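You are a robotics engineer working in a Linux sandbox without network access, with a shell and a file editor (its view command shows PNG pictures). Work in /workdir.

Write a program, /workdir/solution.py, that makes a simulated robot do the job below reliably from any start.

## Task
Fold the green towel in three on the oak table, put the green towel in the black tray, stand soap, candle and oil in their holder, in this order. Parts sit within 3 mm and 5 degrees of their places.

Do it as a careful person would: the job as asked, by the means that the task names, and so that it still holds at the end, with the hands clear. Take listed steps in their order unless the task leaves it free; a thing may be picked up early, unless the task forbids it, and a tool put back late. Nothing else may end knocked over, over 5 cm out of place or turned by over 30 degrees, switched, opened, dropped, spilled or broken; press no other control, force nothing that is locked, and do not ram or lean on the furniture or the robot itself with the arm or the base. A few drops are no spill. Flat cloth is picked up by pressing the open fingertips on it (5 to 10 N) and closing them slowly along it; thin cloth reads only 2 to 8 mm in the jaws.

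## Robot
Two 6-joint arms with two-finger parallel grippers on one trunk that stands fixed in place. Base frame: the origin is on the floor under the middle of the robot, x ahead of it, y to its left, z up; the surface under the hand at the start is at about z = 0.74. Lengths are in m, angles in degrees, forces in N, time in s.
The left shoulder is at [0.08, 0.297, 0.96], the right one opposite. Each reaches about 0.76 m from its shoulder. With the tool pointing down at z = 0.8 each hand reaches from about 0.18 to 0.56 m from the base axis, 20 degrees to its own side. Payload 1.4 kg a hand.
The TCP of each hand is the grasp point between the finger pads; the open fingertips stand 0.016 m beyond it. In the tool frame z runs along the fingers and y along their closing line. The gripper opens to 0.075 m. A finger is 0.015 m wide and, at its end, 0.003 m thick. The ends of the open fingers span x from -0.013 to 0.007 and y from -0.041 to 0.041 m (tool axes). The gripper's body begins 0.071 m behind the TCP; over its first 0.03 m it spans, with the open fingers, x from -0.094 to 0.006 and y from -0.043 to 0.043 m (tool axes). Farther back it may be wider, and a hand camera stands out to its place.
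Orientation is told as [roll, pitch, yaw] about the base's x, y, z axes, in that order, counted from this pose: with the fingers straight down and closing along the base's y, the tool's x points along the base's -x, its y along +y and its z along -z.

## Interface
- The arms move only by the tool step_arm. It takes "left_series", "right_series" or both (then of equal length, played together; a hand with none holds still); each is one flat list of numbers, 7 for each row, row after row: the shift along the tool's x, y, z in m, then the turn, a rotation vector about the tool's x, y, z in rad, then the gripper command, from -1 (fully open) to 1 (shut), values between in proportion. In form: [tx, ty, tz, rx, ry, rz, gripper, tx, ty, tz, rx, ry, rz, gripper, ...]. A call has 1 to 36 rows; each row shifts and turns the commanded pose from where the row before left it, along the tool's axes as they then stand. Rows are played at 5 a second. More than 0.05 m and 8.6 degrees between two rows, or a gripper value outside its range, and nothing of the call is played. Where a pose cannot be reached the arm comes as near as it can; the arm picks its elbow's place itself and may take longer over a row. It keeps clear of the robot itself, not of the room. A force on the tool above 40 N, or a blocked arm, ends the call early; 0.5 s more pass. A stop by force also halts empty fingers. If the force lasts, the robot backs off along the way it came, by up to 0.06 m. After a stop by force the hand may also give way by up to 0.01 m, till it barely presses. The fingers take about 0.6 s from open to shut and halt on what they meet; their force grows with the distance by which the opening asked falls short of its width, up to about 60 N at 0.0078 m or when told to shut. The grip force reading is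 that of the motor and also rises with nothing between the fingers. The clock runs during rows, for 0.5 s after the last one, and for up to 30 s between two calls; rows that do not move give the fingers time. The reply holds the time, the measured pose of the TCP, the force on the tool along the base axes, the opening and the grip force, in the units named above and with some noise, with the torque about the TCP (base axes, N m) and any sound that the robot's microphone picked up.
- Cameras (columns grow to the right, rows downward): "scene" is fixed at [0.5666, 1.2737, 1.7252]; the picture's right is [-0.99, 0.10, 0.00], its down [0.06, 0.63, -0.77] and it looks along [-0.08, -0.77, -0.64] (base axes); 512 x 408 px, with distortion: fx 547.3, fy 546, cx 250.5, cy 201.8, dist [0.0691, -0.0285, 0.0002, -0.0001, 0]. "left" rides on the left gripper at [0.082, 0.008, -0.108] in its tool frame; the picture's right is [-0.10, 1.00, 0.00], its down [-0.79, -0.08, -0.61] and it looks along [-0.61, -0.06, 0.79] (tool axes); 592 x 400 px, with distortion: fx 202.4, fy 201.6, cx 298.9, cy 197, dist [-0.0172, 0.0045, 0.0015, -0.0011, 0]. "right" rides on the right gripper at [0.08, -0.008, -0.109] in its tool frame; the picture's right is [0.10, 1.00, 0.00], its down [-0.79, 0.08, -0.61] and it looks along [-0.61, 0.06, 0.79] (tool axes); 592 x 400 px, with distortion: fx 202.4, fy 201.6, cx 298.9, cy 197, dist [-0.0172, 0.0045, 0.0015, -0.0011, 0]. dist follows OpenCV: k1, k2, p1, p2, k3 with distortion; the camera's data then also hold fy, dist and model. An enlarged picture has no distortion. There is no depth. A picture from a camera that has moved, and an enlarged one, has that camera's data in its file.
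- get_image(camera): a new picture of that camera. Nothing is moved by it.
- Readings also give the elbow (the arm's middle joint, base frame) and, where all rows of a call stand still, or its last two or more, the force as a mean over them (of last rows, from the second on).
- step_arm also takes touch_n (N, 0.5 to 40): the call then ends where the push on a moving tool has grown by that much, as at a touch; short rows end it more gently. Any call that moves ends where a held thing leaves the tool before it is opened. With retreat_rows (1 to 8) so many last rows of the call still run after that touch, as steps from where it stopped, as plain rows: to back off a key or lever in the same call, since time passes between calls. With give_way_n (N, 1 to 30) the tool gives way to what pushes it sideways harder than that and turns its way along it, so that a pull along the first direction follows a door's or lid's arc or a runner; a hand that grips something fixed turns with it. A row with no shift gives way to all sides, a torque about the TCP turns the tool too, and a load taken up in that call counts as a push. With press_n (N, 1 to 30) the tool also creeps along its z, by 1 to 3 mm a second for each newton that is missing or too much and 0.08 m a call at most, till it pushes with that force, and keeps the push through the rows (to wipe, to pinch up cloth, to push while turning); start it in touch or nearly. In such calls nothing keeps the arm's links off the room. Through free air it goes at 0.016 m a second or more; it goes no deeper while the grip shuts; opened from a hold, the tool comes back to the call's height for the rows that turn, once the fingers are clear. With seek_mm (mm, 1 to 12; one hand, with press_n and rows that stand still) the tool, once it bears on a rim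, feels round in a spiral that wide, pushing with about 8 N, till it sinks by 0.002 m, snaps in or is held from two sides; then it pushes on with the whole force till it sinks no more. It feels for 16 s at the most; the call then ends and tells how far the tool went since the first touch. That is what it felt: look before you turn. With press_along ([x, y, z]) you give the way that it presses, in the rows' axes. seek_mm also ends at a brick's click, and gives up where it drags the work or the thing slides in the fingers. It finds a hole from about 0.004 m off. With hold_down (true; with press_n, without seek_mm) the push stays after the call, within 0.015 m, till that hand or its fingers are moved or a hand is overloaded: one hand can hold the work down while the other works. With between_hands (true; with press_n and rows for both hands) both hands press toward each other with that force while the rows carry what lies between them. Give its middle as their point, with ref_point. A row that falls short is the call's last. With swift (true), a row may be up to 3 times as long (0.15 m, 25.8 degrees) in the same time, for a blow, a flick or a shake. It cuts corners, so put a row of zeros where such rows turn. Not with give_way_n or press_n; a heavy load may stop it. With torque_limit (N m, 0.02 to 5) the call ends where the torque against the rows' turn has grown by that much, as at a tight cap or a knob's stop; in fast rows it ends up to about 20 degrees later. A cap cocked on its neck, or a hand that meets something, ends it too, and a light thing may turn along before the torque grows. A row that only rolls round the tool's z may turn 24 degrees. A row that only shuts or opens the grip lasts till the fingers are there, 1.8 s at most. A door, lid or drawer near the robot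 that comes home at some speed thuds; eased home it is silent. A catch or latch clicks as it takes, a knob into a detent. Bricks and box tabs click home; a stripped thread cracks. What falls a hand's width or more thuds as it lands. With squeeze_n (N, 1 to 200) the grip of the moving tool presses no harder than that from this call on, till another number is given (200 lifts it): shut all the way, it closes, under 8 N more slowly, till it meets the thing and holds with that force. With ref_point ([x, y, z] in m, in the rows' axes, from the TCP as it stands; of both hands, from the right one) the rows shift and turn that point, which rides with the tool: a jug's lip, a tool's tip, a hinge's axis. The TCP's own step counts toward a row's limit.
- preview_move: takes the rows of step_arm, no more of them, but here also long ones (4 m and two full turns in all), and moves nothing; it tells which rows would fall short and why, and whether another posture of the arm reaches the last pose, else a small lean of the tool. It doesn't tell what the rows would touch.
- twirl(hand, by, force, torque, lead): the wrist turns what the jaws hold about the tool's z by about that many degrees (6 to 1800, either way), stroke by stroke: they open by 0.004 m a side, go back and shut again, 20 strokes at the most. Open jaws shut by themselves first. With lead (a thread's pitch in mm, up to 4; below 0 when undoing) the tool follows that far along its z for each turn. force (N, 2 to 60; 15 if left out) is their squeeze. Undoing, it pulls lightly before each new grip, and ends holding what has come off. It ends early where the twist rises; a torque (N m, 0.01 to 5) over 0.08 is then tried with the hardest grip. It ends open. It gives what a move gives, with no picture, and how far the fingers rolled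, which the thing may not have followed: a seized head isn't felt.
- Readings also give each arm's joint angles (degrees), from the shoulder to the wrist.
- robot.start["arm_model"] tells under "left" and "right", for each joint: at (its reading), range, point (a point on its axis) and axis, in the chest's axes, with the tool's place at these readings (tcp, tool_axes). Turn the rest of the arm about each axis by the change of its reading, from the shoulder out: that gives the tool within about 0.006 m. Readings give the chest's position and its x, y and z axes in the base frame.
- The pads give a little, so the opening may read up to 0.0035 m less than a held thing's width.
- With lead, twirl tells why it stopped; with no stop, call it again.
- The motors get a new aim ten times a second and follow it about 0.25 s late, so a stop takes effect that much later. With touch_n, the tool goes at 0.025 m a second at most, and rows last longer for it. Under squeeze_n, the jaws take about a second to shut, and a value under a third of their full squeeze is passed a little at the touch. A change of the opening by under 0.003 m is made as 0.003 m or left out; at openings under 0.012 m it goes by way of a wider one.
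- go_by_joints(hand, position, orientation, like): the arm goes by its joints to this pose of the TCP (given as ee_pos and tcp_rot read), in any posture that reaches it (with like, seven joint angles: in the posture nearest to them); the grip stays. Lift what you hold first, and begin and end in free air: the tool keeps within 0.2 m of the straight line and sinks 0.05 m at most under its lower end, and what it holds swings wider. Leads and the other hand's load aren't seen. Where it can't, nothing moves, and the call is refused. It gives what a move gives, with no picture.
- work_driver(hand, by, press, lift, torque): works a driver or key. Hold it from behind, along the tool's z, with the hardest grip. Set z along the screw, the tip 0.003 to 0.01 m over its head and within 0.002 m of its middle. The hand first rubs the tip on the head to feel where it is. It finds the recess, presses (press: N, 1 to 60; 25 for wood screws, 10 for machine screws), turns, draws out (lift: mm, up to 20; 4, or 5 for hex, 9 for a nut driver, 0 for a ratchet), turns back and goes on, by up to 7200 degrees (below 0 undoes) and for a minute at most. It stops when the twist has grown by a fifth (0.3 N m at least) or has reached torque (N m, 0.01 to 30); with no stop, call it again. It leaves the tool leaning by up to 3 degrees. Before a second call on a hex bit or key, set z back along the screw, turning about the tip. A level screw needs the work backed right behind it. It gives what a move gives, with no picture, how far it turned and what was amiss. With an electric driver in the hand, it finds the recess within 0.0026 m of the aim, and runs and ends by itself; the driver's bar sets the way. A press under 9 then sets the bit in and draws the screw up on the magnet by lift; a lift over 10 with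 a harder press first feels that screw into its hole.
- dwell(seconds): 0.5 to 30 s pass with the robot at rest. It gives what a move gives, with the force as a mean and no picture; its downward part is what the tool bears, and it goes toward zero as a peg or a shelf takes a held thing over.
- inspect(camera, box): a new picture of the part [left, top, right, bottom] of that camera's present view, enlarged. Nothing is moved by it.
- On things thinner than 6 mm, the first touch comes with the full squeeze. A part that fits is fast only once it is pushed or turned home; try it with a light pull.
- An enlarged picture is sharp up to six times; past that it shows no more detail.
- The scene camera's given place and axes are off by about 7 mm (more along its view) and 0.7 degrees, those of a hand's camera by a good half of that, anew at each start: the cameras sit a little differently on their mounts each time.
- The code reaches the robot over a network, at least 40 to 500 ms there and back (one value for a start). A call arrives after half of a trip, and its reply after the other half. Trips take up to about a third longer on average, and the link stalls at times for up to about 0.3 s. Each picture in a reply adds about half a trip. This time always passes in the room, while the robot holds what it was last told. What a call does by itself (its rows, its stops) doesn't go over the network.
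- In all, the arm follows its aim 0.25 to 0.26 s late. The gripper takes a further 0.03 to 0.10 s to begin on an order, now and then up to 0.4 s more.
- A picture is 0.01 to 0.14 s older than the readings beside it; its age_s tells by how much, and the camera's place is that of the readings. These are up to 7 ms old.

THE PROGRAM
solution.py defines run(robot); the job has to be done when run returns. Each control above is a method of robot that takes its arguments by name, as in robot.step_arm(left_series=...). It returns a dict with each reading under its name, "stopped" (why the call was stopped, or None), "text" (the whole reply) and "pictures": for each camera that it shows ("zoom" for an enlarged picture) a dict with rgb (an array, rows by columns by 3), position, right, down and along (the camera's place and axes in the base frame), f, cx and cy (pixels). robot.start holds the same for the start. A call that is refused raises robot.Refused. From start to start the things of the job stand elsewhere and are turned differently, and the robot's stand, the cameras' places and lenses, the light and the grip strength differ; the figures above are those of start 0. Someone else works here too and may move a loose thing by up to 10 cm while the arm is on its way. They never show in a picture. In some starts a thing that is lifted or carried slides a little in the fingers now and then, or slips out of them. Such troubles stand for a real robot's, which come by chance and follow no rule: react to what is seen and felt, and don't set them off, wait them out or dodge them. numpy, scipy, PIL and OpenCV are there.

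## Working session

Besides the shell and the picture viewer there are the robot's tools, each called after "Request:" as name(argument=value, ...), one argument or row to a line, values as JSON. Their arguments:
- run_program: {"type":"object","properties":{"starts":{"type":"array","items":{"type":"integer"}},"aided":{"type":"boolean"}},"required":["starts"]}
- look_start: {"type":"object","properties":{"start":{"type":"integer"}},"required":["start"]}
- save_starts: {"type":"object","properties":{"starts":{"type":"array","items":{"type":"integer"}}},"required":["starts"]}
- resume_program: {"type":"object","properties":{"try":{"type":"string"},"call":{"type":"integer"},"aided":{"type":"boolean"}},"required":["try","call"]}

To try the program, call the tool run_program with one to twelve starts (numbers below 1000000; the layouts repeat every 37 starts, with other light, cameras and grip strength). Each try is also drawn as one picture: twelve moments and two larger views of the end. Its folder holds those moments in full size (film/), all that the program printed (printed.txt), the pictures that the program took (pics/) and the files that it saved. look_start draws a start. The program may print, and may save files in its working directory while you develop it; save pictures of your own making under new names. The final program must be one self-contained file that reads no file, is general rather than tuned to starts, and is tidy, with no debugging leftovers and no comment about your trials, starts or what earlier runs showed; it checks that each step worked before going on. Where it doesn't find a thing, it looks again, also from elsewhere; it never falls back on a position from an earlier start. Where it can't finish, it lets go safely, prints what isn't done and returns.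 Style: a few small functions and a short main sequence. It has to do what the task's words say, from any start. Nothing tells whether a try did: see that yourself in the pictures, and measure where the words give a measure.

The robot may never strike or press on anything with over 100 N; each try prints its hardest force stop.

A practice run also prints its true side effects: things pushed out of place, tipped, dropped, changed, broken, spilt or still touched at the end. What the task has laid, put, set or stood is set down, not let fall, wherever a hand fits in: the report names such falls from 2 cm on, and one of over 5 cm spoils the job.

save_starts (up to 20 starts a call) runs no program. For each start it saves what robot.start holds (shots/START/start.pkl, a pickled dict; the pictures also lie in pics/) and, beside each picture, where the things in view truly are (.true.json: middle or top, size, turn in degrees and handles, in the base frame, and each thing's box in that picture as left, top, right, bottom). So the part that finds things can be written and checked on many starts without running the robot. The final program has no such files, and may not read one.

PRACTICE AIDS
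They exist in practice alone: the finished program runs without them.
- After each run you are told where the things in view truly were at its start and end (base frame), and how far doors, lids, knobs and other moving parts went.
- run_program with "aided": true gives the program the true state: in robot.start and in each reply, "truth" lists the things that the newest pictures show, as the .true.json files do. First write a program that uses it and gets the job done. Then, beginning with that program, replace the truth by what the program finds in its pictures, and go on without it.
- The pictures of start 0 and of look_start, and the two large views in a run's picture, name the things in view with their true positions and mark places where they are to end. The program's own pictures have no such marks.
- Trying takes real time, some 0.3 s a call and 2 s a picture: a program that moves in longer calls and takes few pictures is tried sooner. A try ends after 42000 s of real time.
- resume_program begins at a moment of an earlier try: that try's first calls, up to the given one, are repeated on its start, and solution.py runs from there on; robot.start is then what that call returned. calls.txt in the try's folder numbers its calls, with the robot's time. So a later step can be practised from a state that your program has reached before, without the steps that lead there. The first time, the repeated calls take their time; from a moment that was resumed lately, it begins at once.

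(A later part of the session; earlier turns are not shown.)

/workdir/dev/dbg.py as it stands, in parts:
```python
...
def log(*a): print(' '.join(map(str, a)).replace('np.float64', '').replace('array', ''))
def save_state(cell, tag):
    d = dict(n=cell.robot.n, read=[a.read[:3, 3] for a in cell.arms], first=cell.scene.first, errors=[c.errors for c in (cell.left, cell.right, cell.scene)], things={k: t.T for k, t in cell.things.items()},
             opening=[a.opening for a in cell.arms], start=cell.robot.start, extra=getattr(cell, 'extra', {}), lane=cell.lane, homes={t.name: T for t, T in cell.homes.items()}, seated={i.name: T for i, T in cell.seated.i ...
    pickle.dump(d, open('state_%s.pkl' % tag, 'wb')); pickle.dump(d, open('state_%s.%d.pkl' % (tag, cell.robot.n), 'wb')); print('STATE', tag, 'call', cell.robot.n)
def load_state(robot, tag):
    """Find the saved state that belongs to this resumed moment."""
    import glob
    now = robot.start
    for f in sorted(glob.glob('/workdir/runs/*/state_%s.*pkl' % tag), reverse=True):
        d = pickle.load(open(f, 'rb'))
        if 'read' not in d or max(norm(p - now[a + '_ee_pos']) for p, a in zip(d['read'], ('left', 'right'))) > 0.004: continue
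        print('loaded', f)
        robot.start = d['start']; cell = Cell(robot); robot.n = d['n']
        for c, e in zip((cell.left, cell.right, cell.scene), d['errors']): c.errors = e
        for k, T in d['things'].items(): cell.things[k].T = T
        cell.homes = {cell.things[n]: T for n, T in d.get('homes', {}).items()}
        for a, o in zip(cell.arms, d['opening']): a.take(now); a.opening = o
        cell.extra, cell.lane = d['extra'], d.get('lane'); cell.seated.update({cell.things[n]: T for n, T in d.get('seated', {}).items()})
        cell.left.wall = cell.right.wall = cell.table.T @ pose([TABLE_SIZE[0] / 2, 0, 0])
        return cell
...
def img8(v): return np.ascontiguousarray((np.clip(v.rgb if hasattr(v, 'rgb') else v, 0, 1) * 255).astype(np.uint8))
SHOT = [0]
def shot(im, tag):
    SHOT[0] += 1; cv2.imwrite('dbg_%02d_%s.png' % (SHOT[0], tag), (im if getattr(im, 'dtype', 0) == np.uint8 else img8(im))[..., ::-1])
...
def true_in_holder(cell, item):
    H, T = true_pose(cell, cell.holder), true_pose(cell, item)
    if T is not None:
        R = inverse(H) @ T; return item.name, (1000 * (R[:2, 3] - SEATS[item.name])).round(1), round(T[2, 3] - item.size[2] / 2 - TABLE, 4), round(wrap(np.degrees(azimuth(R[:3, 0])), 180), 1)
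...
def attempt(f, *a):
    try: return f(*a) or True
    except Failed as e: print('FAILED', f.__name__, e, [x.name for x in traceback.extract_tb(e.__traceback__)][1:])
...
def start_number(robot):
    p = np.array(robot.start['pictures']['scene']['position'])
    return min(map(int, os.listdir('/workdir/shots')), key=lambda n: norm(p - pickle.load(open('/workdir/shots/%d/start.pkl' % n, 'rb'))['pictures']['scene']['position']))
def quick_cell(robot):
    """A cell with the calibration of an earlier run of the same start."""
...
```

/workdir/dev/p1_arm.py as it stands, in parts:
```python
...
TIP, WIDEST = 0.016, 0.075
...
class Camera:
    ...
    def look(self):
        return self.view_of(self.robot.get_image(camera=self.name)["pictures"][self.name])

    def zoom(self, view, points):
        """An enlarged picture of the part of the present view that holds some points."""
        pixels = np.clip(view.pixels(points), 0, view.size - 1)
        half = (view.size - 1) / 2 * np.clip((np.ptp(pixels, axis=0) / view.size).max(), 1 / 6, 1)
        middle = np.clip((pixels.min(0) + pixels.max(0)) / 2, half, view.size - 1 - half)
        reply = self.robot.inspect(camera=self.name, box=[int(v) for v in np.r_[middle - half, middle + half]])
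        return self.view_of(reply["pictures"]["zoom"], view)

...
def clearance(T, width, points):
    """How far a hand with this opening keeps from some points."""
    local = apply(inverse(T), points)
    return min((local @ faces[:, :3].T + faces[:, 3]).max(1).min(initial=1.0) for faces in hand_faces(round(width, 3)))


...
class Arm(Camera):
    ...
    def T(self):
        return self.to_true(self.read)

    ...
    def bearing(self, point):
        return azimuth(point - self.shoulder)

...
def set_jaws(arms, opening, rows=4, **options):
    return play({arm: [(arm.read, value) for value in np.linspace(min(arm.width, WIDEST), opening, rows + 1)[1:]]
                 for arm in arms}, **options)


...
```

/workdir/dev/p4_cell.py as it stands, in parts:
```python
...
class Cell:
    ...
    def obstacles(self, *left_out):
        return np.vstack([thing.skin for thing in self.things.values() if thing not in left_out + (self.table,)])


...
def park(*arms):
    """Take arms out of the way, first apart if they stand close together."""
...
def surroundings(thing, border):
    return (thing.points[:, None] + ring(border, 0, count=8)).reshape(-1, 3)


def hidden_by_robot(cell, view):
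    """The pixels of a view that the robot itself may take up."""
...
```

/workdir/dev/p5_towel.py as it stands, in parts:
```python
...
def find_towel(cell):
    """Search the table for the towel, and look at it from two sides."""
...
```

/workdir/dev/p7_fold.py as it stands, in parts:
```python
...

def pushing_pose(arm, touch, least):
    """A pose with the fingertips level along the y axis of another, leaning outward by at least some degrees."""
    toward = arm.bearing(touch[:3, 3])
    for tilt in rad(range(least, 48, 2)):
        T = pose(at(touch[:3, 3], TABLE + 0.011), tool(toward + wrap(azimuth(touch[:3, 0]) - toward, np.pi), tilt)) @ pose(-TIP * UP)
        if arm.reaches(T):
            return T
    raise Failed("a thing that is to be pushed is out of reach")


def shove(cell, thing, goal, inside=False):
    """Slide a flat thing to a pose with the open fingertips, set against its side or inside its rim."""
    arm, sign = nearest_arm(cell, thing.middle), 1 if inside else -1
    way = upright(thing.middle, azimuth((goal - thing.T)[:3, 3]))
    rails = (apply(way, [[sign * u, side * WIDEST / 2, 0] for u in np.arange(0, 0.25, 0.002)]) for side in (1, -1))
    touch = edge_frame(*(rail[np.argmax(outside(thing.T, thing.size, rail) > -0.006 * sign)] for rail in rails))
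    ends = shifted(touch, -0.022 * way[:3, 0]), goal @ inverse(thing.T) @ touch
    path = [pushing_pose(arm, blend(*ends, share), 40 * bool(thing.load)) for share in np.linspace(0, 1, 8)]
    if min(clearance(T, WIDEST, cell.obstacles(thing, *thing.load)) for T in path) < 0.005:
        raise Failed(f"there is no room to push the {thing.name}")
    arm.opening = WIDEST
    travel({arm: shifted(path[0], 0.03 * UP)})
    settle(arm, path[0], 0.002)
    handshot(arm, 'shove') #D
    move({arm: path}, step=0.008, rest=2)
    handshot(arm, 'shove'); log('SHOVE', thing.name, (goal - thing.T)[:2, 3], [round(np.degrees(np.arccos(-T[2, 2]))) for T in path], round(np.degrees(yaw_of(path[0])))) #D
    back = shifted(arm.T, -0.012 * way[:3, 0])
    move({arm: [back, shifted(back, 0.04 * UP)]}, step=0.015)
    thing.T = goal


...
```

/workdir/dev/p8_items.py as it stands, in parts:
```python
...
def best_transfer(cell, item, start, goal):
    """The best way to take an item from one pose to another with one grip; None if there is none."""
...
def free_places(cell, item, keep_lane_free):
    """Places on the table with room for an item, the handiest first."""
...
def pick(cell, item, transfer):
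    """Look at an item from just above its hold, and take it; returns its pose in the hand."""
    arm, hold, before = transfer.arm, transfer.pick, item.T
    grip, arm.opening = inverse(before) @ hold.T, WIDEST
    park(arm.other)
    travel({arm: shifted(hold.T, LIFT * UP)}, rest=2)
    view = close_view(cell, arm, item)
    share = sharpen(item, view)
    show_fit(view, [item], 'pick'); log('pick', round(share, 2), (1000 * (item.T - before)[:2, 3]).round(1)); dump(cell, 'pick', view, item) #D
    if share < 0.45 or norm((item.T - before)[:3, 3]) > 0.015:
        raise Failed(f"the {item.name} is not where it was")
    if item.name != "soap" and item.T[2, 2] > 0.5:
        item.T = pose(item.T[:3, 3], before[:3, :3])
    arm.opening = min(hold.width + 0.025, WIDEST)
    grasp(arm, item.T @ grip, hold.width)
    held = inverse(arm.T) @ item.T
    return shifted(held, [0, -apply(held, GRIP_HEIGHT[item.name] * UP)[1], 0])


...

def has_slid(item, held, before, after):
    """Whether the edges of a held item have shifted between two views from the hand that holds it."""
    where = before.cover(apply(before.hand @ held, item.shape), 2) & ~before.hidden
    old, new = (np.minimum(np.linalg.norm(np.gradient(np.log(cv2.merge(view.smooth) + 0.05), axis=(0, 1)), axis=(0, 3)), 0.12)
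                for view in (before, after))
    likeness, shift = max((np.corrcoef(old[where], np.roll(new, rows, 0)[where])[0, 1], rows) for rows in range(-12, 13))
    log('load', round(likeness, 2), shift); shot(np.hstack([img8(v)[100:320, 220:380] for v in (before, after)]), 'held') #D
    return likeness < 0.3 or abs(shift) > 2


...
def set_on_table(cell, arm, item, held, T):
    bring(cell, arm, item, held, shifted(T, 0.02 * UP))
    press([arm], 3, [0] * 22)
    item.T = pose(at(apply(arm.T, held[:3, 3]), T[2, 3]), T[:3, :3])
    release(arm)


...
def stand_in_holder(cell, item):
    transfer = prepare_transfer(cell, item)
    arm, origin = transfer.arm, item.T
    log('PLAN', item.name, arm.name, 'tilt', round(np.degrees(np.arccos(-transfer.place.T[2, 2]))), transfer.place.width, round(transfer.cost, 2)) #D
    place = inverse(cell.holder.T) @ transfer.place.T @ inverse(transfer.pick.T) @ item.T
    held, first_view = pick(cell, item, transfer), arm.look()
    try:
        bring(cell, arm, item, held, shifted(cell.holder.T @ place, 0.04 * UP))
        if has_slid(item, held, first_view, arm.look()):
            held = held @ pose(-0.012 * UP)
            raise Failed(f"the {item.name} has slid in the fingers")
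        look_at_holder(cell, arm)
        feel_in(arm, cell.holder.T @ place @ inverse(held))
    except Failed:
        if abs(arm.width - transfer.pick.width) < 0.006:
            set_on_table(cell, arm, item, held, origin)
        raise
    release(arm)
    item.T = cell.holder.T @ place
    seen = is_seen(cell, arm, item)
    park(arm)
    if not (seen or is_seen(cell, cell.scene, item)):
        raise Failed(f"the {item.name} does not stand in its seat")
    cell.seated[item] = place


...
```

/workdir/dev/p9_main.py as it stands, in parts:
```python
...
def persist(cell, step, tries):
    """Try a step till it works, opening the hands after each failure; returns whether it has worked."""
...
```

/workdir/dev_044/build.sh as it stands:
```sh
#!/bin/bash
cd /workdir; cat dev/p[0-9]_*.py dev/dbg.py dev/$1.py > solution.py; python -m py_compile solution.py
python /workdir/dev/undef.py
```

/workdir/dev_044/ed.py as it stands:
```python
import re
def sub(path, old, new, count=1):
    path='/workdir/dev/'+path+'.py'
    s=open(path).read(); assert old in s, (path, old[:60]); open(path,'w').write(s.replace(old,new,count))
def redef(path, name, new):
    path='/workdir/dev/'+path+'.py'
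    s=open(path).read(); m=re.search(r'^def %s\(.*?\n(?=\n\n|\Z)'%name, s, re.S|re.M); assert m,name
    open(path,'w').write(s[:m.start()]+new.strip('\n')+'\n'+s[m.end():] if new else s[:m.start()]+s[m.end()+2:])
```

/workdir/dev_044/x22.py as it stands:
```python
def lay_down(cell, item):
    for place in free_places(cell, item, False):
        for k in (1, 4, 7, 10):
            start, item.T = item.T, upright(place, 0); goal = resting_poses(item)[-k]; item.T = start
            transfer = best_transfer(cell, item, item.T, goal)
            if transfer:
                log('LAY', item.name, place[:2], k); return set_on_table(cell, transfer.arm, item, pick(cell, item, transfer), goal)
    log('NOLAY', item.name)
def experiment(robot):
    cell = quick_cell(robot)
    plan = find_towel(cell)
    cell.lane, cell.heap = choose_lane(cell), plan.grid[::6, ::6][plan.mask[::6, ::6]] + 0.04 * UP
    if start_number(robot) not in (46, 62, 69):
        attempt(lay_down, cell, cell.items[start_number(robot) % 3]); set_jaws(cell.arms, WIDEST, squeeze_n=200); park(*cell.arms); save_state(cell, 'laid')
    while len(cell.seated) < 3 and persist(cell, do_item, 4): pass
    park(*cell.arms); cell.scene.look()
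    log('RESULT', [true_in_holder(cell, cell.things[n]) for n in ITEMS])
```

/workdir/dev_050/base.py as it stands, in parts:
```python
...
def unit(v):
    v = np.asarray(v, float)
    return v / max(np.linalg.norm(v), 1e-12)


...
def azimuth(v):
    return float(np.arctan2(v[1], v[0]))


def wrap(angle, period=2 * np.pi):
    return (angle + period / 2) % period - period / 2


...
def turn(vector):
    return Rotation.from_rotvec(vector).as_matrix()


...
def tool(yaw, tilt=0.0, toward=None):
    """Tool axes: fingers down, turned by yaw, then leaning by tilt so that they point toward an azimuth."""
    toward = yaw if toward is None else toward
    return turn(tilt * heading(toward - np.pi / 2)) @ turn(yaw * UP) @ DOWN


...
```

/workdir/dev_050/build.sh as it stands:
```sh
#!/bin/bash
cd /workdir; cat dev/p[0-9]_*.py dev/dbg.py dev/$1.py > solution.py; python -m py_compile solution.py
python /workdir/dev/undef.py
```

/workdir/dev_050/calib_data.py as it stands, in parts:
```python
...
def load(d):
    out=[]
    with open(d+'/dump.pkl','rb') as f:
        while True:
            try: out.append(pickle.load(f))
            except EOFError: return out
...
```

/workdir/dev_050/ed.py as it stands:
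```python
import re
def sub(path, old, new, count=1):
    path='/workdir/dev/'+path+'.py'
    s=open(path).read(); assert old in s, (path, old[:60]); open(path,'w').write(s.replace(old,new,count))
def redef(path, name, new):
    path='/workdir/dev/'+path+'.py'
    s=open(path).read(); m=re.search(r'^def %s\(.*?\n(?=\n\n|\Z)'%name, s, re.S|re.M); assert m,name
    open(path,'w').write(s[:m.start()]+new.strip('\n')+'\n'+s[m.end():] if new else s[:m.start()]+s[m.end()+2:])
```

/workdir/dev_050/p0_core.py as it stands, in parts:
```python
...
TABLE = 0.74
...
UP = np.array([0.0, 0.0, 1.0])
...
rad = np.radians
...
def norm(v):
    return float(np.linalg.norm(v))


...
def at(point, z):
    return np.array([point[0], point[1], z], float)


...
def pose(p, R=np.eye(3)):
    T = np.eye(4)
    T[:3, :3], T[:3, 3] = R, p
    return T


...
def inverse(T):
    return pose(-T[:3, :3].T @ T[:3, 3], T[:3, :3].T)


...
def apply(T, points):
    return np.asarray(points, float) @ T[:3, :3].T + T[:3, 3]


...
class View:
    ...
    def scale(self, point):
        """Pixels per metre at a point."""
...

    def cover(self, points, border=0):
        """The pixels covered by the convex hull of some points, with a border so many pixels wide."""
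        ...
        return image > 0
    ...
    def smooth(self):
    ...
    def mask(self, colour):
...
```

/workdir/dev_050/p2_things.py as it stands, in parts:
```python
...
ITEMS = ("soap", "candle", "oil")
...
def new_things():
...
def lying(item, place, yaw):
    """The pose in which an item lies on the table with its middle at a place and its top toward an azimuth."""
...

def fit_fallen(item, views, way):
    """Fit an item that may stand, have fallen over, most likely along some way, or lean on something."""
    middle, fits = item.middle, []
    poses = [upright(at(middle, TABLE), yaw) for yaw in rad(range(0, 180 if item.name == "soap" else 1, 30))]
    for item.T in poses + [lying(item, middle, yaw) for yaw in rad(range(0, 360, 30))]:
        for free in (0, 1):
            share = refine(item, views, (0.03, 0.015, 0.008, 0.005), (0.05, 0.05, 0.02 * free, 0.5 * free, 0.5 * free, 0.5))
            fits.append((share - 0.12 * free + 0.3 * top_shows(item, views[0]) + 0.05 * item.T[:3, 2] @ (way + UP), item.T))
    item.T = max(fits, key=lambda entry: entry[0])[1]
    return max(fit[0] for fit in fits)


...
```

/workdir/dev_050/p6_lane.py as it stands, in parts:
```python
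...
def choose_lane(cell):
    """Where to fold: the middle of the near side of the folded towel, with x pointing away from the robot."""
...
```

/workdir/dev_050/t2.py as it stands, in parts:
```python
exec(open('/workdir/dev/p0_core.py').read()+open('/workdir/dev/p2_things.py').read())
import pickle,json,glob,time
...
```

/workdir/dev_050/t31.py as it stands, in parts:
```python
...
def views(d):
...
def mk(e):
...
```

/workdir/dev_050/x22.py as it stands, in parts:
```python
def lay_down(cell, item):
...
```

View /workdir/tmp/a.png

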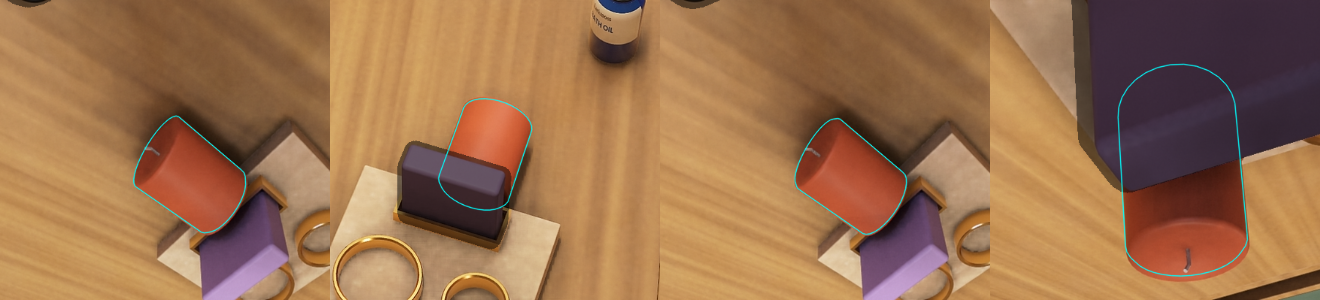

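```bash
cd /workdir/dev; python - <<'EOF'
from ed import *
sub('p2_things','''def fit_fallen(''','''def wick_shows(candle, view):
    """One if a view shows the candle's wick where it should be, minus one if it does not, zero if it cannot."""
    wick = apply(candle.T, [[0, 0, 0.058], [0, 0, 0.062]])
    where, red = view.cover(wick, 0.003 * view.scale(wick[0])), np.uint8(200 * view.smooth[0])
    if unit(view.T[:3, 3] - wick[0]) @ candle.T[:3, 2] < -0.1 or view.hidden[where].any():
        return 0
    around = cv2.medianBlur(red, 2 * int(0.003 * view.scale(wick[0])) + 3) + 5.0
    MARKS.append(np.abs((red + 5.0) / around - 1)[where].max(initial=0)) #D
    return np.sign(np.abs((red + 5.0) / around - 1)[where].max(initial=0) - 0.13)


def fit_fallen(''')
sub('p2_things','''            fits.append((share - 0.12''','''            share += sum(0.06 * wick_shows(item, view) for view in views if item.name == "candle")
            fits.append((share - 0.12''')
sub('dbg','SHOT = [0]','SHOT = [0]; MARKS = []')
sub('dbg','''        d = pickle.load(open(f, 'rb'))
        if 'first' in d''','''        try: d = pickle.load(open(f, 'rb'))
        except Exception: continue
        if 'first' in d''')
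redef('p8_items','has_slid','''
def has_slid(cell, item, before, after):
    """Whether the edges of a held item have shifted between two views from the hand that holds it."""
    shown = ~(after.hidden | hidden_by_items(cell, item, after, 0.008))
    where = after.cover(item.points, 2) & shown
    old, new = (shown * np.minimum(np.linalg.norm(np.gradient(np.log(cv2.merge(view.smooth) + 0.05), axis=(0, 1)), axis=(0, 3)), 0.12)
                for view in (before, after))
    likeness, shift = max((np.corrcoef(old[where], np.roll(new, rows, 0)[where])[0, 1], rows) for rows in range(-12, 13))
    log('load', round(likeness, 2), shift); shot(np.hstack([img8(v.rgb * (0.5 + 0.5 * shown[..., None]))[100:320, 220:380] for v in (before, after)]), 'held') #D
    return likeness < 0.3 or abs(shift) > 2
''')
sub('p8_items','has_slid(item, held, first_view','has_slid(cell, item, first_view')
redef('p4_cell','close_view','''
def hidden_by_items(cell, thing, view, border):
    """The pixels of a view in which items may stand before a thing."""
    hidden, eye = np.zeros_like(view.hidden), view.T[:3, 3]
    for item in cell.items:
        before = thing is cell.holder or norm(item.middle - eye) < norm(thing.middle - eye)
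        if before and apply(inverse(view.T), item.middle)[2] > 0:
            hidden |= view.cover(item.points, border * view.scale(item.middle))
    return hidden


def close_view(cell, camera, thing, border=0.03):
    """An enlarged view of a thing, without the parts that the arms or other items hide."""
    view = camera.zoom(camera.look(), surroundings(thing, border))
    view.hidden = hidden_by_robot(cell, view) | hidden_by_items(cell, thing, view, 0.003)
    return view
''')
redef('p7_fold','pushing_poses' if 0 else 'pushing_pose','''
def pushing_pose(arm, touch, least):
    """A pose with the fingertips level along the y axis of another, leaning outward by at least some degrees; None out of reach."""
    yaw = arm.bearing(touch[:3, 3]) + wrap(azimuth(touch[:3, 0]) - arm.bearing(touch[:3, 3]), np.pi)
    poses = (pose(at(touch[:3, 3], TABLE + 0.011), tool(yaw, tilt)) @ pose(-TIP * UP) for tilt in rad(range(least, 48, 2)))
    return next(filter(arm.reaches, poses), None)
''')
sub('p7_fold','''    if min(clearance(T, WIDEST, cell.obstacles(thing, *thing.load)) for T in path) < 0.005:''','''    path = [T for T in path if T is not None]
    if len(path) < 6 or min(clearance(T, WIDEST, cell.obstacles(thing, *thing.load)) for T in path) < 0.005:''')
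EOF
cd ..; dev/build.sh x20; head -c 1200 dev/t31.py; python - <<'EOF'
import sys,time
sys.argv=['x']
exec(open('/workdir/dev/t46.py').read())
for f in sorted(glob.glob('/workdir/runs/05*/views.pkl')):
    with open(f,'rb') as h:
        out=[]
        while True:
            try: d=pickle.load(h)
            except EOFError: break
            if d['tag']=='examine' and d['name']=='candle':
                r=mk(d); v=r[0] if isinstance(r,tuple) else r
                t=new_things()['candle']; T=d['things']['candle']; o=[]
                for t.T in (T, T@pose([0,0,0.055],turn([np.pi,0,0])), T@pose([0.011,0,0])):
                    MARKS.clear(); wick_shows(t,v); o.append('%.2f'%MARKS[0] if MARKS else '-')
                out.append('/'.join(o))
        if out: print(f[14:27],*out[:6])
EOF
```

```text
exec(open('/workdir/dev/off.py').read())
import re
def views(d):
    out=[]
    with open(d+'/views.pkl','rb') as f:
        while True:
            try: out.append(pickle.load(f))
            except EOFError: return out
def mk(e):
    v=View.__new__(View);v.rgb=(e['rgb'] if 'rgb' in e else cv2.imdecode(e['jpg'],1)).astype(np.float32)/255;v.size=np.array(v.rgb.shape[1::-1]);v.T=v.stated=e['T'];v.f=e['f'];v.c=e['c'];v.dist=np.zeros(5);v.hand=e['hand']
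    v.hidden=np.unpackbits(e['hidden'])[:v.rgb.size//3].reshape(v.rgb.shape[:2])>0
    th=new_things()
    for k,T in e['things'].items(): th[k].T=T
    return v,th
def cases(pat):
  for d in sorted(glob.glob('/workdir/runs/%s_start*'%pat)):
    if not glob.glob(d+'/views.pkl'): continue
    V=views(d);parts=re.split(r'\nholder ',open(d+'/log.txt').read())[1:]
    for i,p in zip([i for i,e in enumerate(V) if e['tag']=='seat'],parts):
        taps=[np.array(t.split(),float) for t in re.findall(r'\ntap \[[^]]*\] \[([^]]*)\]',p.split('PLAN')[0])]
        if taps and 'SEATED' in p.split('PLAN')[0]: yield d[14:].replace('_start','s'),V[i-1],V[i],taps
if __name__=='__main__':
  E=[]
  for d,h,s,taps in cases('03[78]'):
    v,th=mk(h);it=th[hTraceback (most recent call last):
  File "<stdin>", line 11, in <module>
NameError: name 'mk' is not defined
```

```bash
cd /workdir; python - <<'EOF'
import sys,time
sys.argv=['x']; __name__='x'
exec(open('/workdir/dev/t31.py').read())
for f in sorted(glob.glob('/workdir/runs/05*/views.pkl')):
    out=[]
    for d in views(f[:-10]):
        if d['tag']=='examine' and d['name']=='candle':
            v,th=mk(d); t=th['candle']; T=t.T; o=[]
            for t.T in (T, T@pose([0,0,0.055],turn([np.pi,0,0])), T@pose([0.011,0,0])):
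                MARKS.clear(); wick_shows(t,v); o.append('%.2f'%MARKS[0] if MARKS else '-')
            out.append('/'.join(o))
    if out: print(f[14:27],*out[:6])
EOF
```

```text
Traceback (most recent call last):
  File "<stdin>", line 10, in <module>
NameError: name 'MARKS' is not defined
```

```bash
cd /workdir; python - <<'EOF'
import sys,time
sys.argv=['x']; __name__='x'; MARKS=[]
exec(open('/workdir/dev/t31.py').read())
for f in sorted(glob.glob('/workdir/runs/05*/views.pkl')):
    out=[]
    for d in views(f[:-10]):
        if d['tag']=='examine' and d['name']=='candle':
            v,th=mk(d); t=th['candle']; T=t.T; o=[]
            for t.T in (T, T@pose([0,0,0.055],turn([np.pi,0,0])), T@pose([0.011,0,0])):
                MARKS.clear(); wick_shows(t,v); o.append('%.2f'%MARKS[0] if MARKS else '-')
            out.append('/'.join(o))
    if out: print(f[14:27],*out[:6])
EOF
```

```text
050_start204/ 0.33/-/0.02 -/-/- 0.30/-/0.02 -/-/- 0.31/-/0.02 -/-/-
050_start304/ 0.17/-/0.04 0.38/-/0.02 0.09/-/0.05 0.35/-/0.01 0.17/-/0.03 0.35/-/0.02
050_start306/ 0.31/-/0.01 0.39/-/0.02 0.30/-/0.02 0.36/-/0.02
050_start7/vi 0.28/-/0.01 0.47/-/0.02
051_start304/ 0.15/-/0.02 0.36/-/0.02 0.18/-/0.03 0.38/-/0.02
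051_start45/v 0.27/-/0.02 0.40/-/0.01 0.23/-/0.03 0.43/-/0.01
051_start8/vi 0.12/-/0.07 0.39/-/0.03
052_start119/ 0.17/-/0.02 0.20/-/0.01 0.14/-/0.02 0.25/-/0.01
052_start156/ 0.22/-/0.03 0.37/-/0.01
052_start45/v 0.31/-/0.01 0.31/-/0.01
053_start119/ 0.15/-/0.02 0.19/-/0.01
053_start156/ 0.20/-/0.02 0.36/-/0.01 0.21/-/0.02 0.27/-/0.01 0.18/-/0.02 0.36/-/0.01
053_start304/ 0.18/-/0.04 0.38/-/0.01
053_start8/vi 0.10/-/0.06 0.39/-/0.03
054_start156/ 0.17/-/0.02 0.36/-/0.02 -/0.41/- -/-/- 0.41/-/0.10 -/-/-
054_start193/ 0.16/-/0.02 0.44/-/0.01
054_start8/vi 0.12/-/0.05 0.40/-/0.03 0.16/-/0.04 0.36/-/0.03 0.24/-/0.02 0.40/-/0.40
054_start82/v 0.13/-/0.06 0.44/-/0.07 0.10/-/0.04 0.43/-/0.07 0.18/-/0.03 0.40/-/0.06
```

```bash
cd /workdir/dev; python - <<'EOF'
from ed import *
redef('p2_things','wick_shows','''
def wick_shows(candle, view):
    """Up to one if a view shows the candle's wick where it should be, down to minus one if it does not, zero if it cannot."""
    wick, red = apply(candle.T, [[0, 0, 0.058], [0, 0, 0.062]]), np.uint8(np.clip(5 + 200 * view.smooth[0], 0, 255))
    width = 0.003 * view.scale(wick[0])
    where = view.cover(wick, width)
    if unit(view.T[:3, 3] - wick[0]) @ candle.T[:3, 2] < -0.1 or view.hidden[where].any():
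        return 0
    mark = np.abs(red / cv2.medianBlur(red, 2 * int(width) + 3) - 1)[where].max(initial=0)
    return np.clip((mark - 0.1) / 0.07, -1, 1)
''')
sub('dbg','; MARKS = []','')
open('x22.py','w').write('''def lay_down(cell, item, n):
    for place in free_places(cell, item, False):
        for k in range(4):
            goal = lying(item, place, rad(20 + 90 * (k + n // 3)))
            transfer = best_transfer(cell, item, item.T, goal)
            if transfer:
                goal = transfer.place.T @ inverse(transfer.pick.T) @ item.T
                log('LAY', item.name, place[:2], goal[:3, 2].round(2)); return set_on_table(cell, transfer.arm, item, pick(cell, item, transfer), goal)
    log('NOLAY', item.name)
def experiment(robot):
    cell = quick_cell(robot); n = start_number(robot)
    plan = find_towel(cell)
    cell.lane, cell.heap = choose_lane(cell), plan.grid[::6, ::6][plan.mask[::6, ::6]] + 0.04 * UP
    attempt(lay_down, cell, cell.items[n % 3], n); set_jaws(cell.arms, WIDEST, squeeze_n=200); park(*cell.arms); save_state(cell, 'laid')
    while len(cell.seated) < 3 and persist(cell, do_item, 5): pass
    park(*cell.arms); cell.scene.look()
    log('RESULT', [true_in_holder(cell, cell.things[n]) for n in ITEMS])
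''')
EOF
cd ..; dev/build.sh x22; ls runs/*/state_cal.pkl | sed 's/.*start//; s/.state.*//' | sort -nu | tr '\n' ' '
```

```text
0 1 2 3 5 6 7 8 9 10 11 12 13 14 15 16 17 18 19 20 21 22 23 24 25 26 27 28 29 30 31 32 33 34 35 36 38 39 40 41 45 46 54 55 61 62 63 65 69 71 82 119 156 193 200 201 204 207 208 209 300 301 302 303 304 305 306 5319 
```

Request:
run_program(
  starts=[0,1,2,3,4,5,6,10,11,12,13,14],
  aided=true,
)

```text
start 0: the program ran to its end; ended at 129 s after 84 calls; force stops 0; side effects: none; picture: runs/055_start0/film.png
truly, at the start (base frame, m): green towel middle [0.533, 0.028, 0.769], its own corners [[0.424, 0.092, 0.748], [0.53, 0.086, 0.743], [0.664, -0.047, 0.743], [0.528, 0.089, 0.75]], 19% lying open; oak table top [0.585, -0.03, 0.74], turned 90.0 degrees; guest tray top [0.512, -0.304, 0.745], turned -101.0 degrees; stone holder middle [0.608, 0.337, 0.755], turned -162.0 degrees; guest soap middle [0.3, 0.351, 0.77], turned -65.0 degrees; votive candle middle [0.37, 0.362, 0.767], turned -71.0 degrees; bath oil middle [0.349, 0.174, 0.782], turned -77.0 degrees; black tray middle [0.512, -0.304, 0.751], turned -101.0 degrees
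truly, at the end (base frame, m): green towel middle [0.533, 0.028, 0.769], its own corners [[0.424, 0.092, 0.748], [0.53, 0.086, 0.743], [0.664, -0.047, 0.743], [0.528, 0.089, 0.75]], 19% lying open; guest tray top [0.512, -0.304, 0.745], turned -101.0 degrees; stone holder middle [0.608, 0.337, 0.755], turned -162.0 degrees; guest soap middle [0.619, 0.303, 0.786], turned 18.0 degrees; votive candle middle [0.628, 0.365, 0.783], turned -38.0 degrees; bath oil middle [0.57, 0.347, 0.798], turned -68.0 degrees

start 1: the program ran to its end; ended at 408 s after 253 calls; force stops 0; side effects: none; picture: runs/055_start1/film.png
truly, at the start (base frame, m): green towel middle [0.487, -0.124, 0.762], its own corners [[0.392, -0.044, 0.748], [0.483, -0.071, 0.743], [0.611, -0.223, 0.743], [0.501, -0.063, 0.742]], 27% lying open; oak table top [0.535, -0.08, 0.74], turned 90.0 degrees; guest tray top [0.424, -0.364, 0.745], turned -96.0 degrees; stone holder middle [0.586, 0.298, 0.755], turned -123.0 degrees; guest soap middle [0.436, 0.409, 0.77], turned -66.0 degrees; votive candle middle [0.318, 0.108, 0.767], turned 79.0 degrees; bath oil middle [0.352, 0.379, 0.782], turned 115.0 degrees; black tray middle [0.424, -0.364, 0.751], turned -96.0 degrees; black pebble middle [0.36, 0.781, 0.748], turned -93.0 degrees; red pebble middle [0.445, 0.788, 0.749], turned -95.0 degrees
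truly, at the end (base frame, m): green towel middle [0.487, -0.124, 0.762], its own corners [[0.392, -0.044, 0.748], [0.483, -0.071, 0.743], [0.611, -0.223, 0.743], [0.501, -0.063, 0.742]], 27% lying open; oak table top [0.535, -0.08, 0.74], turned 90.0 degrees; guest tray top [0.424, -0.364, 0.745], turned -96.0 degrees; stone holder middle [0.586, 0.298, 0.755], turned -123.0 degrees; guest soap middle [0.616, 0.278, 0.786], turned 57.0 degrees; votive candle middle [0.585, 0.333, 0.783], turned -93.0 degrees; bath oil middle [0.552, 0.281, 0.798], turned 125.0 degrees

start 2: the program ran to its end; ended at 626 s after 351 calls; force stops 0; side effects: none; picture: runs/055_start2/film.png
truly, at the start (base frame, m): green towel middle [0.449, -0.256, 0.768], its own corners [[0.366, -0.158, 0.749], [0.45, -0.19, 0.743], [0.549, -0.366, 0.745], [0.5, -0.192, 0.743]], 20% lying open; oak table top [0.485, -0.23, 0.74], turned 90.0 degrees; guest tray top [0.483, -0.527, 0.745], turned -81.0 degrees; stone holder middle [0.495, 0.221, 0.755], turned 19.0 degrees; guest soap middle [0.361, 0.308, 0.77], turned 167.0 degrees; votive candle middle [0.221, 0.019, 0.767], turned 157.0 degrees; bath oil middle [0.31, 0.051, 0.782], turned 117.0 degrees
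truly, at the end (base frame, m): green towel middle [0.449, -0.256, 0.768], its own corners [[0.366, -0.158, 0.749], [0.45, -0.19, 0.743], [0.549, -0.366, 0.745], [0.5, -0.192, 0.743]], 20% lying open; oak table top [0.485, -0.23, 0.74], turned 90.0 degrees; guest tray top [0.483, -0.527, 0.745], turned -81.0 degrees; stone holder middle [0.497, 0.218, 0.755], turned 18.0 degrees; guest soap middle [0.487, 0.252, 0.786], turned -162.0 degrees; votive candle middle [0.477, 0.189, 0.783], turned 164.0 degrees; bath oil middle [0.343, -0.023, 0.756], turned -167.0 degrees; black pebble middle [0.31, 0.631, 0.748], turned -93.0 degrees

start 3: the program ran to its end; ended at 215 s after 150 calls; force stops 0; side effects: none; picture: runs/055_start3/film.png
truly, at the start (base frame, m): green towel middle [0.495, 0.007, 0.765], its own corners [[0.396, 0.096, 0.749], [0.494, 0.068, 0.743], [0.59, -0.105, 0.757], [0.513, 0.061, 0.745]], 22% lying open; oak table top [0.585, -0.03, 0.74], turned 90.0 degrees; guest tray top [0.56, -0.461, 0.745], turned -98.0 degrees; stone holder middle [0.607, 0.215, 0.755], turned 162.0 degrees; guest soap middle [0.36, 0.471, 0.77], turned -100.0 degrees; votive candle middle [0.47, 0.422, 0.767], turned 140.0 degrees; bath oil middle [0.326, 0.18, 0.782], turned 167.0 degrees
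truly, at the end (base frame, m): green towel middle [0.495, 0.007, 0.765], its own corners [[0.396, 0.096, 0.749], [0.494, 0.068, 0.743], [0.59, -0.105, 0.757], [0.513, 0.061, 0.745]], 22% lying open; guest tray top [0.56, -0.461, 0.745], turned -98.0 degrees; stone holder middle [0.608, 0.215, 0.755], turned 162.0 degrees; guest soap middle [0.597, 0.182, 0.786], turned 162.0 degrees; votive candle middle [0.641, 0.225, 0.783], turned 87.0 degrees; bath oil middle [0.583, 0.244, 0.798], turned 109.0 degrees

start 4: the program ran to its end; ended at 313 s after 203 calls; force stops 0; side effects: none; picture: runs/055_start4/film.png
truly, at the start (base frame, m): green towel middle [0.45, -0.233, 0.769], its own corners [[0.353, -0.155, 0.745], [0.444, -0.173, 0.743], [0.565, -0.335, 0.743], [0.446, -0.179, 0.75]], 18% lying open; oak table top [0.485, -0.23, 0.74], turned 90.0 degrees; guest tray top [0.391, -0.51, 0.745], turned -76.0 degrees; stone holder middle [0.61, 0.078, 0.755], turned 145.0 degrees; guest soap middle [0.4, 0.297, 0.77], turned -114.0 degrees; votive candle middle [0.356, 0.04, 0.767], turned -137.0 degrees; bath oil middle [0.227, 0.203, 0.782], turned -74.0 degrees; black pebble middle [0.31, 0.631, 0.748], turned -93.0 degrees; red pebble middle [0.395, 0.638, 0.749], turned -95.0 degrees; candle cup middle [0.48, 0.63, 0.746], turned 90.0 degrees; black tray middle [0.391, -0.51, 0.751], turned -76.0 degrees; grey pebble middle [0.311, 0.774, 0.749], turned -86.0 degrees; candle cup middle [0.48, 0.71, 0.746], turned 90.0 degrees; white pebble middle [0.394, 0.785, 0.748], turned -84.0 degrees
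truly, at the end (base frame, m): green towel middle [0.45, -0.233, 0.769], its own corners [[0.353, -0.155, 0.745], [0.444, -0.173, 0.743], [0.565, -0.335, 0.743], [0.446, -0.179, 0.75]], 18% lying open; oak table top [0.485, -0.23, 0.74], turned 90.0 degrees; guest tray top [0.391, -0.51, 0.745], turned -76.0 degrees; stone holder middle [0.612, 0.077, 0.755], turned 145.0 degrees; guest soap middle [0.592, 0.048, 0.786], turned 144.0 degrees; votive candle middle [0.658, 0.069, 0.787], turned -23.0 degrees; bath oil middle [0.597, 0.112, 0.798], turned -84.0 degrees

start 5: the program ran to its end; ended at 511 s after 285 calls; force stops 0; side effects: none; picture: runs/055_start5/film.png
truly, at the start (base frame, m): green towel middle [0.397, -0.396, 0.767], its own corners [[0.335, -0.284, 0.748], [0.423, -0.357, 0.743], [0.445, -0.537, 0.747], [0.429, -0.342, 0.748]], 21% lying open; oak table top [0.485, -0.33, 0.74], turned 90.0 degrees; guest tray top [0.355, -0.763, 0.745], turned -83.0 degrees; stone holder middle [0.618, -0.02, 0.755], turned 7.0 degrees; guest soap middle [0.258, 0.164, 0.77], turned -63.0 degrees; votive candle middle [0.42, 0.029, 0.767], turned 154.0 degrees; bath oil middle [0.253, 0.029, 0.782], turned 84.0 degrees; black pebble middle [0.309, 0.531, 0.748], turned -93.0 degrees; red pebble middle [0.395, 0.538, 0.749], turned -95.0 degrees; candle cup middle [0.48, 0.53, 0.746], turned 90.0 degrees; candle cup middle [0.48, 0.61, 0.746], turned 90.0 degrees; grey pebble middle [0.31, 0.674, 0.749], turned -86.0 degrees; white pebble middle [0.394, 0.685, 0.748], turned -84.0 degrees; tea light middle [0.555, 0.61, 0.748], turned 90.0 degrees; yellow pebble middle [0.48, 0.706, 0.748], turned -88.0 degrees
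truly, at the end (base frame, m): green towel middle [0.397, -0.396, 0.767], its own corners [[0.335, -0.284, 0.748], [0.423, -0.357, 0.743], [0.445, -0.537, 0.747], [0.429, -0.342, 0.748]], 21% lying open; oak table top [0.485, -0.33, 0.74], turned 90.0 degrees; guest tray top [0.355, -0.763, 0.745], turned -83.0 degrees; stone holder middle [0.619, -0.02, 0.755], turned 7.0 degrees; guest soap middle [0.615, 0.016, 0.786], turned -173.0 degrees; votive candle middle [0.594, -0.044, 0.783], turned 164.0 degrees; bath oil middle [0.655, -0.036, 0.798], turned -87.0 degrees

start 6: the program ran to its end; ended at 327 s after 208 calls; force stops 1, the hardest at 42 N; side effects: none; picture: runs/055_start6/film.png
truly, at the start (base frame, m): green towel middle [0.605, -0.077, 0.766], its own corners [[0.525, 0.022, 0.75], [0.62, -0.018, 0.743], [0.687, -0.197, 0.746], [0.606, 0.013, 0.743]], 19% lying open; guest tray top [0.557, -0.501, 0.745], turned -88.0 degrees; stone holder middle [0.418, 0.226, 0.755], turned 162.0 degrees; guest soap middle [0.451, 0.429, 0.77], turned 35.0 degrees; votive candle middle [0.47, 0.349, 0.767], turned 36.0 degrees; bath oil middle [0.495, 0.116, 0.782], turned -87.0 degrees; black pebble middle [0.459, 0.781, 0.748], turned -93.0 degrees; red pebble middle [0.545, 0.789, 0.749], turned -95.0 degrees
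truly, at the end (base frame, m): green towel middle [0.605, -0.077, 0.766], its own corners [[0.525, 0.022, 0.75], [0.62, -0.018, 0.743], [0.687, -0.197, 0.746], [0.606, 0.013, 0.743]], 19% lying open; guest tray top [0.557, -0.501, 0.745], turned -88.0 degrees; stone holder middle [0.418, 0.226, 0.755], turned 162.0 degrees; guest soap middle [0.408, 0.192, 0.786], turned 163.0 degrees; votive candle middle [0.452, 0.237, 0.783], turned 51.0 degrees; bath oil middle [0.394, 0.256, 0.798], turned 16.0 degrees

start 10: the program ran to its end; ended at 328 s after 219 calls; force stops 0; side effects: none; picture: runs/055_start10/film.png
truly, at the start (base frame, m): green towel middle [0.401, -0.114, 0.768], its own corners [[0.36, 0.003, 0.743], [0.426, -0.079, 0.743], [0.443, -0.258, 0.744], [0.422, -0.063, 0.743]], 20% lying open; oak table top [0.535, -0.08, 0.74], turned 90.0 degrees; guest tray top [0.49, -0.521, 0.745], turned -82.0 degrees; stone holder middle [0.521, 0.131, 0.755], turned 88.0 degrees; guest soap middle [0.563, 0.296, 0.77], turned -6.0 degrees; votive candle middle [0.375, 0.419, 0.767], turned -61.0 degrees; bath oil middle [0.279, 0.32, 0.782], turned -113.0 degrees
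truly, at the end (base frame, m): green towel middle [0.401, -0.114, 0.768], its own corners [[0.36, 0.003, 0.743], [0.426, -0.079, 0.743], [0.443, -0.258, 0.744], [0.422, -0.063, 0.743]], 20% lying open; oak table top [0.535, -0.08, 0.74], turned 90.0 degrees; guest tray top [0.49, -0.521, 0.745], turned -82.0 degrees; stone holder middle [0.521, 0.131, 0.755], turned 88.0 degrees; guest soap middle [0.487, 0.132, 0.786], turned -92.0 degrees; votive candle middle [0.542, 0.103, 0.783], turned 32.0 degrees; bath oil middle [0.543, 0.164, 0.798], turned -30.0 degrees

start 11: the program ran to its end; ended at 326 s after 187 calls; force stops 0; side effects: none; picture: runs/055_start11/film.png
truly, at the start (base frame, m): green towel middle [0.382, -0.141, 0.77], its own corners [[0.313, -0.024, 0.748], [0.412, -0.091, 0.743], [0.445, -0.27, 0.743], [0.434, -0.096, 0.753]], 19% lying open; oak table top [0.485, -0.13, 0.74], turned 90.0 degrees; guest tray top [0.46, -0.472, 0.745], turned -81.0 degrees; stone holder middle [0.561, 0.3, 0.755], turned -90.0 degrees; guest soap middle [0.314, 0.153, 0.77], turned 59.0 degrees; votive candle middle [0.432, 0.199, 0.767], turned -56.0 degrees; bath oil middle [0.393, 0.057, 0.782], turned -24.0 degrees; black tray middle [0.46, -0.472, 0.751], turned -81.0 degrees
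truly, at the end (base frame, m): green towel middle [0.382, -0.141, 0.77], its own corners [[0.313, -0.024, 0.748], [0.412, -0.091, 0.743], [0.445, -0.27, 0.743], [0.434, -0.096, 0.753]], 19% lying open; oak table top [0.485, -0.13, 0.74], turned 90.0 degrees; guest tray top [0.46, -0.472, 0.745], turned -81.0 degrees; stone holder middle [0.561, 0.3, 0.755], turned -90.0 degrees; guest soap middle [0.596, 0.3, 0.786], turned 90.0 degrees; votive candle middle [0.54, 0.327, 0.783], turned -86.0 degrees; bath oil middle [0.541, 0.267, 0.798], turned 178.0 degrees; black pebble middle [0.309, 0.731, 0.748], turned -93.0 degrees

start 12: the program ran to its end; ended at 171 s after 113 calls; force stops 0; side effects: none; picture: runs/055_start12/film.png
truly, at the start (base frame, m): green towel middle [0.524, -0.047, 0.769], its own corners [[0.459, 0.063, 0.743], [0.543, -0.007, 0.743], [0.587, -0.179, 0.743], [0.603, -0.001, 0.744]], 19% lying open; oak table top [0.535, -0.08, 0.74], turned 90.0 degrees; guest tray top [0.466, -0.406, 0.745], turned -83.0 degrees; stone holder middle [0.476, 0.332, 0.755], turned -138.0 degrees; guest soap middle [0.291, 0.345, 0.77], turned 80.0 degrees; votive candle middle [0.333, 0.243, 0.767], turned -171.0 degrees; bath oil middle [0.349, 0.348, 0.782], turned 150.0 degrees
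truly, at the end (base frame, m): green towel middle [0.524, -0.047, 0.769], its own corners [[0.459, 0.063, 0.743], [0.543, -0.007, 0.743], [0.587, -0.179, 0.743], [0.603, -0.001, 0.744]], 19% lying open; oak table top [0.535, -0.08, 0.74], turned 90.0 degrees; guest tray top [0.466, -0.406, 0.745], turned -83.0 degrees; stone holder middle [0.476, 0.332, 0.755], turned -138.0 degrees; guest soap middle [0.501, 0.306, 0.786], turned 42.0 degrees; votive candle middle [0.484, 0.367, 0.783], turned -49.0 degrees; bath oil middle [0.438, 0.325, 0.798], turned 178.0 degrees

start 13: the program ran to its end; ended at 347 s after 225 calls; force stops 0; side effects: none; picture: runs/055_start13/film.png
truly, at the start (base frame, m): green towel middle [0.469, -0.099, 0.765], its own corners [[0.353, -0.045, 0.748], [0.461, -0.045, 0.743], [0.6, -0.169, 0.747], [0.479, -0.032, 0.75]], 22% lying open; oak table top [0.535, -0.08, 0.74], turned 90.0 degrees; guest tray top [0.475, -0.433, 0.745], turned -71.0 degrees; stone holder middle [0.438, 0.415, 0.755], turned 68.0 degrees; guest soap middle [0.455, 0.261, 0.77], turned 58.0 degrees; votive candle middle [0.411, 0.117, 0.767], turned -176.0 degrees; bath oil middle [0.289, 0.164, 0.782], turned 98.0 degrees
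truly, at the end (base frame, m): green towel middle [0.469, -0.099, 0.765], its own corners [[0.353, -0.045, 0.748], [0.461, -0.045, 0.743], [0.6, -0.169, 0.747], [0.479, -0.032, 0.75]], 22% lying open; oak table top [0.535, -0.08, 0.74], turned 90.0 degrees; guest tray top [0.475, -0.433, 0.745], turned -71.0 degrees; stone holder middle [0.438, 0.415, 0.755], turned 68.0 degrees; guest soap middle [0.405, 0.429, 0.786], turned 67.0 degrees; votive candle middle [0.447, 0.382, 0.783], turned 36.0 degrees; bath oil middle [0.47, 0.438, 0.798], turned 161.0 degrees

start 14: the program ran to its end; ended at 648 s after 377 calls; force stops 0; side effects: none; picture: runs/055_start14/film.png
truly, at the start (base frame, m): green towel middle [0.451, -0.462, 0.771], its own corners [[0.401, -0.348, 0.745], [0.481, -0.419, 0.743], [0.513, -0.597, 0.743], [0.479, -0.404, 0.752]], 17% lying open; oak table top [0.535, -0.38, 0.74], turned 90.0 degrees; guest tray top [0.488, -0.755, 0.745], turned -101.0 degrees; stone holder middle [0.401, 0.046, 0.755], turned 89.0 degrees; guest soap middle [0.356, -0.156, 0.77], turned -73.0 degrees; votive candle middle [0.472, -0.171, 0.767], turned -62.0 degrees; bath oil middle [0.218, -0.051, 0.782], turned 90.0 degrees
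truly, at the end (base frame, m): green towel middle [0.451, -0.462, 0.771], its own corners [[0.401, -0.348, 0.745], [0.481, -0.419, 0.743], [0.513, -0.597, 0.743], [0.479, -0.404, 0.752]], 17% lying open; oak table top [0.535, -0.38, 0.74], turned 90.0 degrees; guest tray top [0.488, -0.755, 0.745], turned -101.0 degrees; stone holder middle [0.401, 0.046, 0.755], turned 89.0 degrees; guest soap middle [0.366, 0.048, 0.786], turned -92.0 degrees; votive candle middle [0.421, 0.019, 0.783], turned 60.0 degrees; bath oil middle [0.428, -0.107, 0.756], turned -95.0 degrees
```

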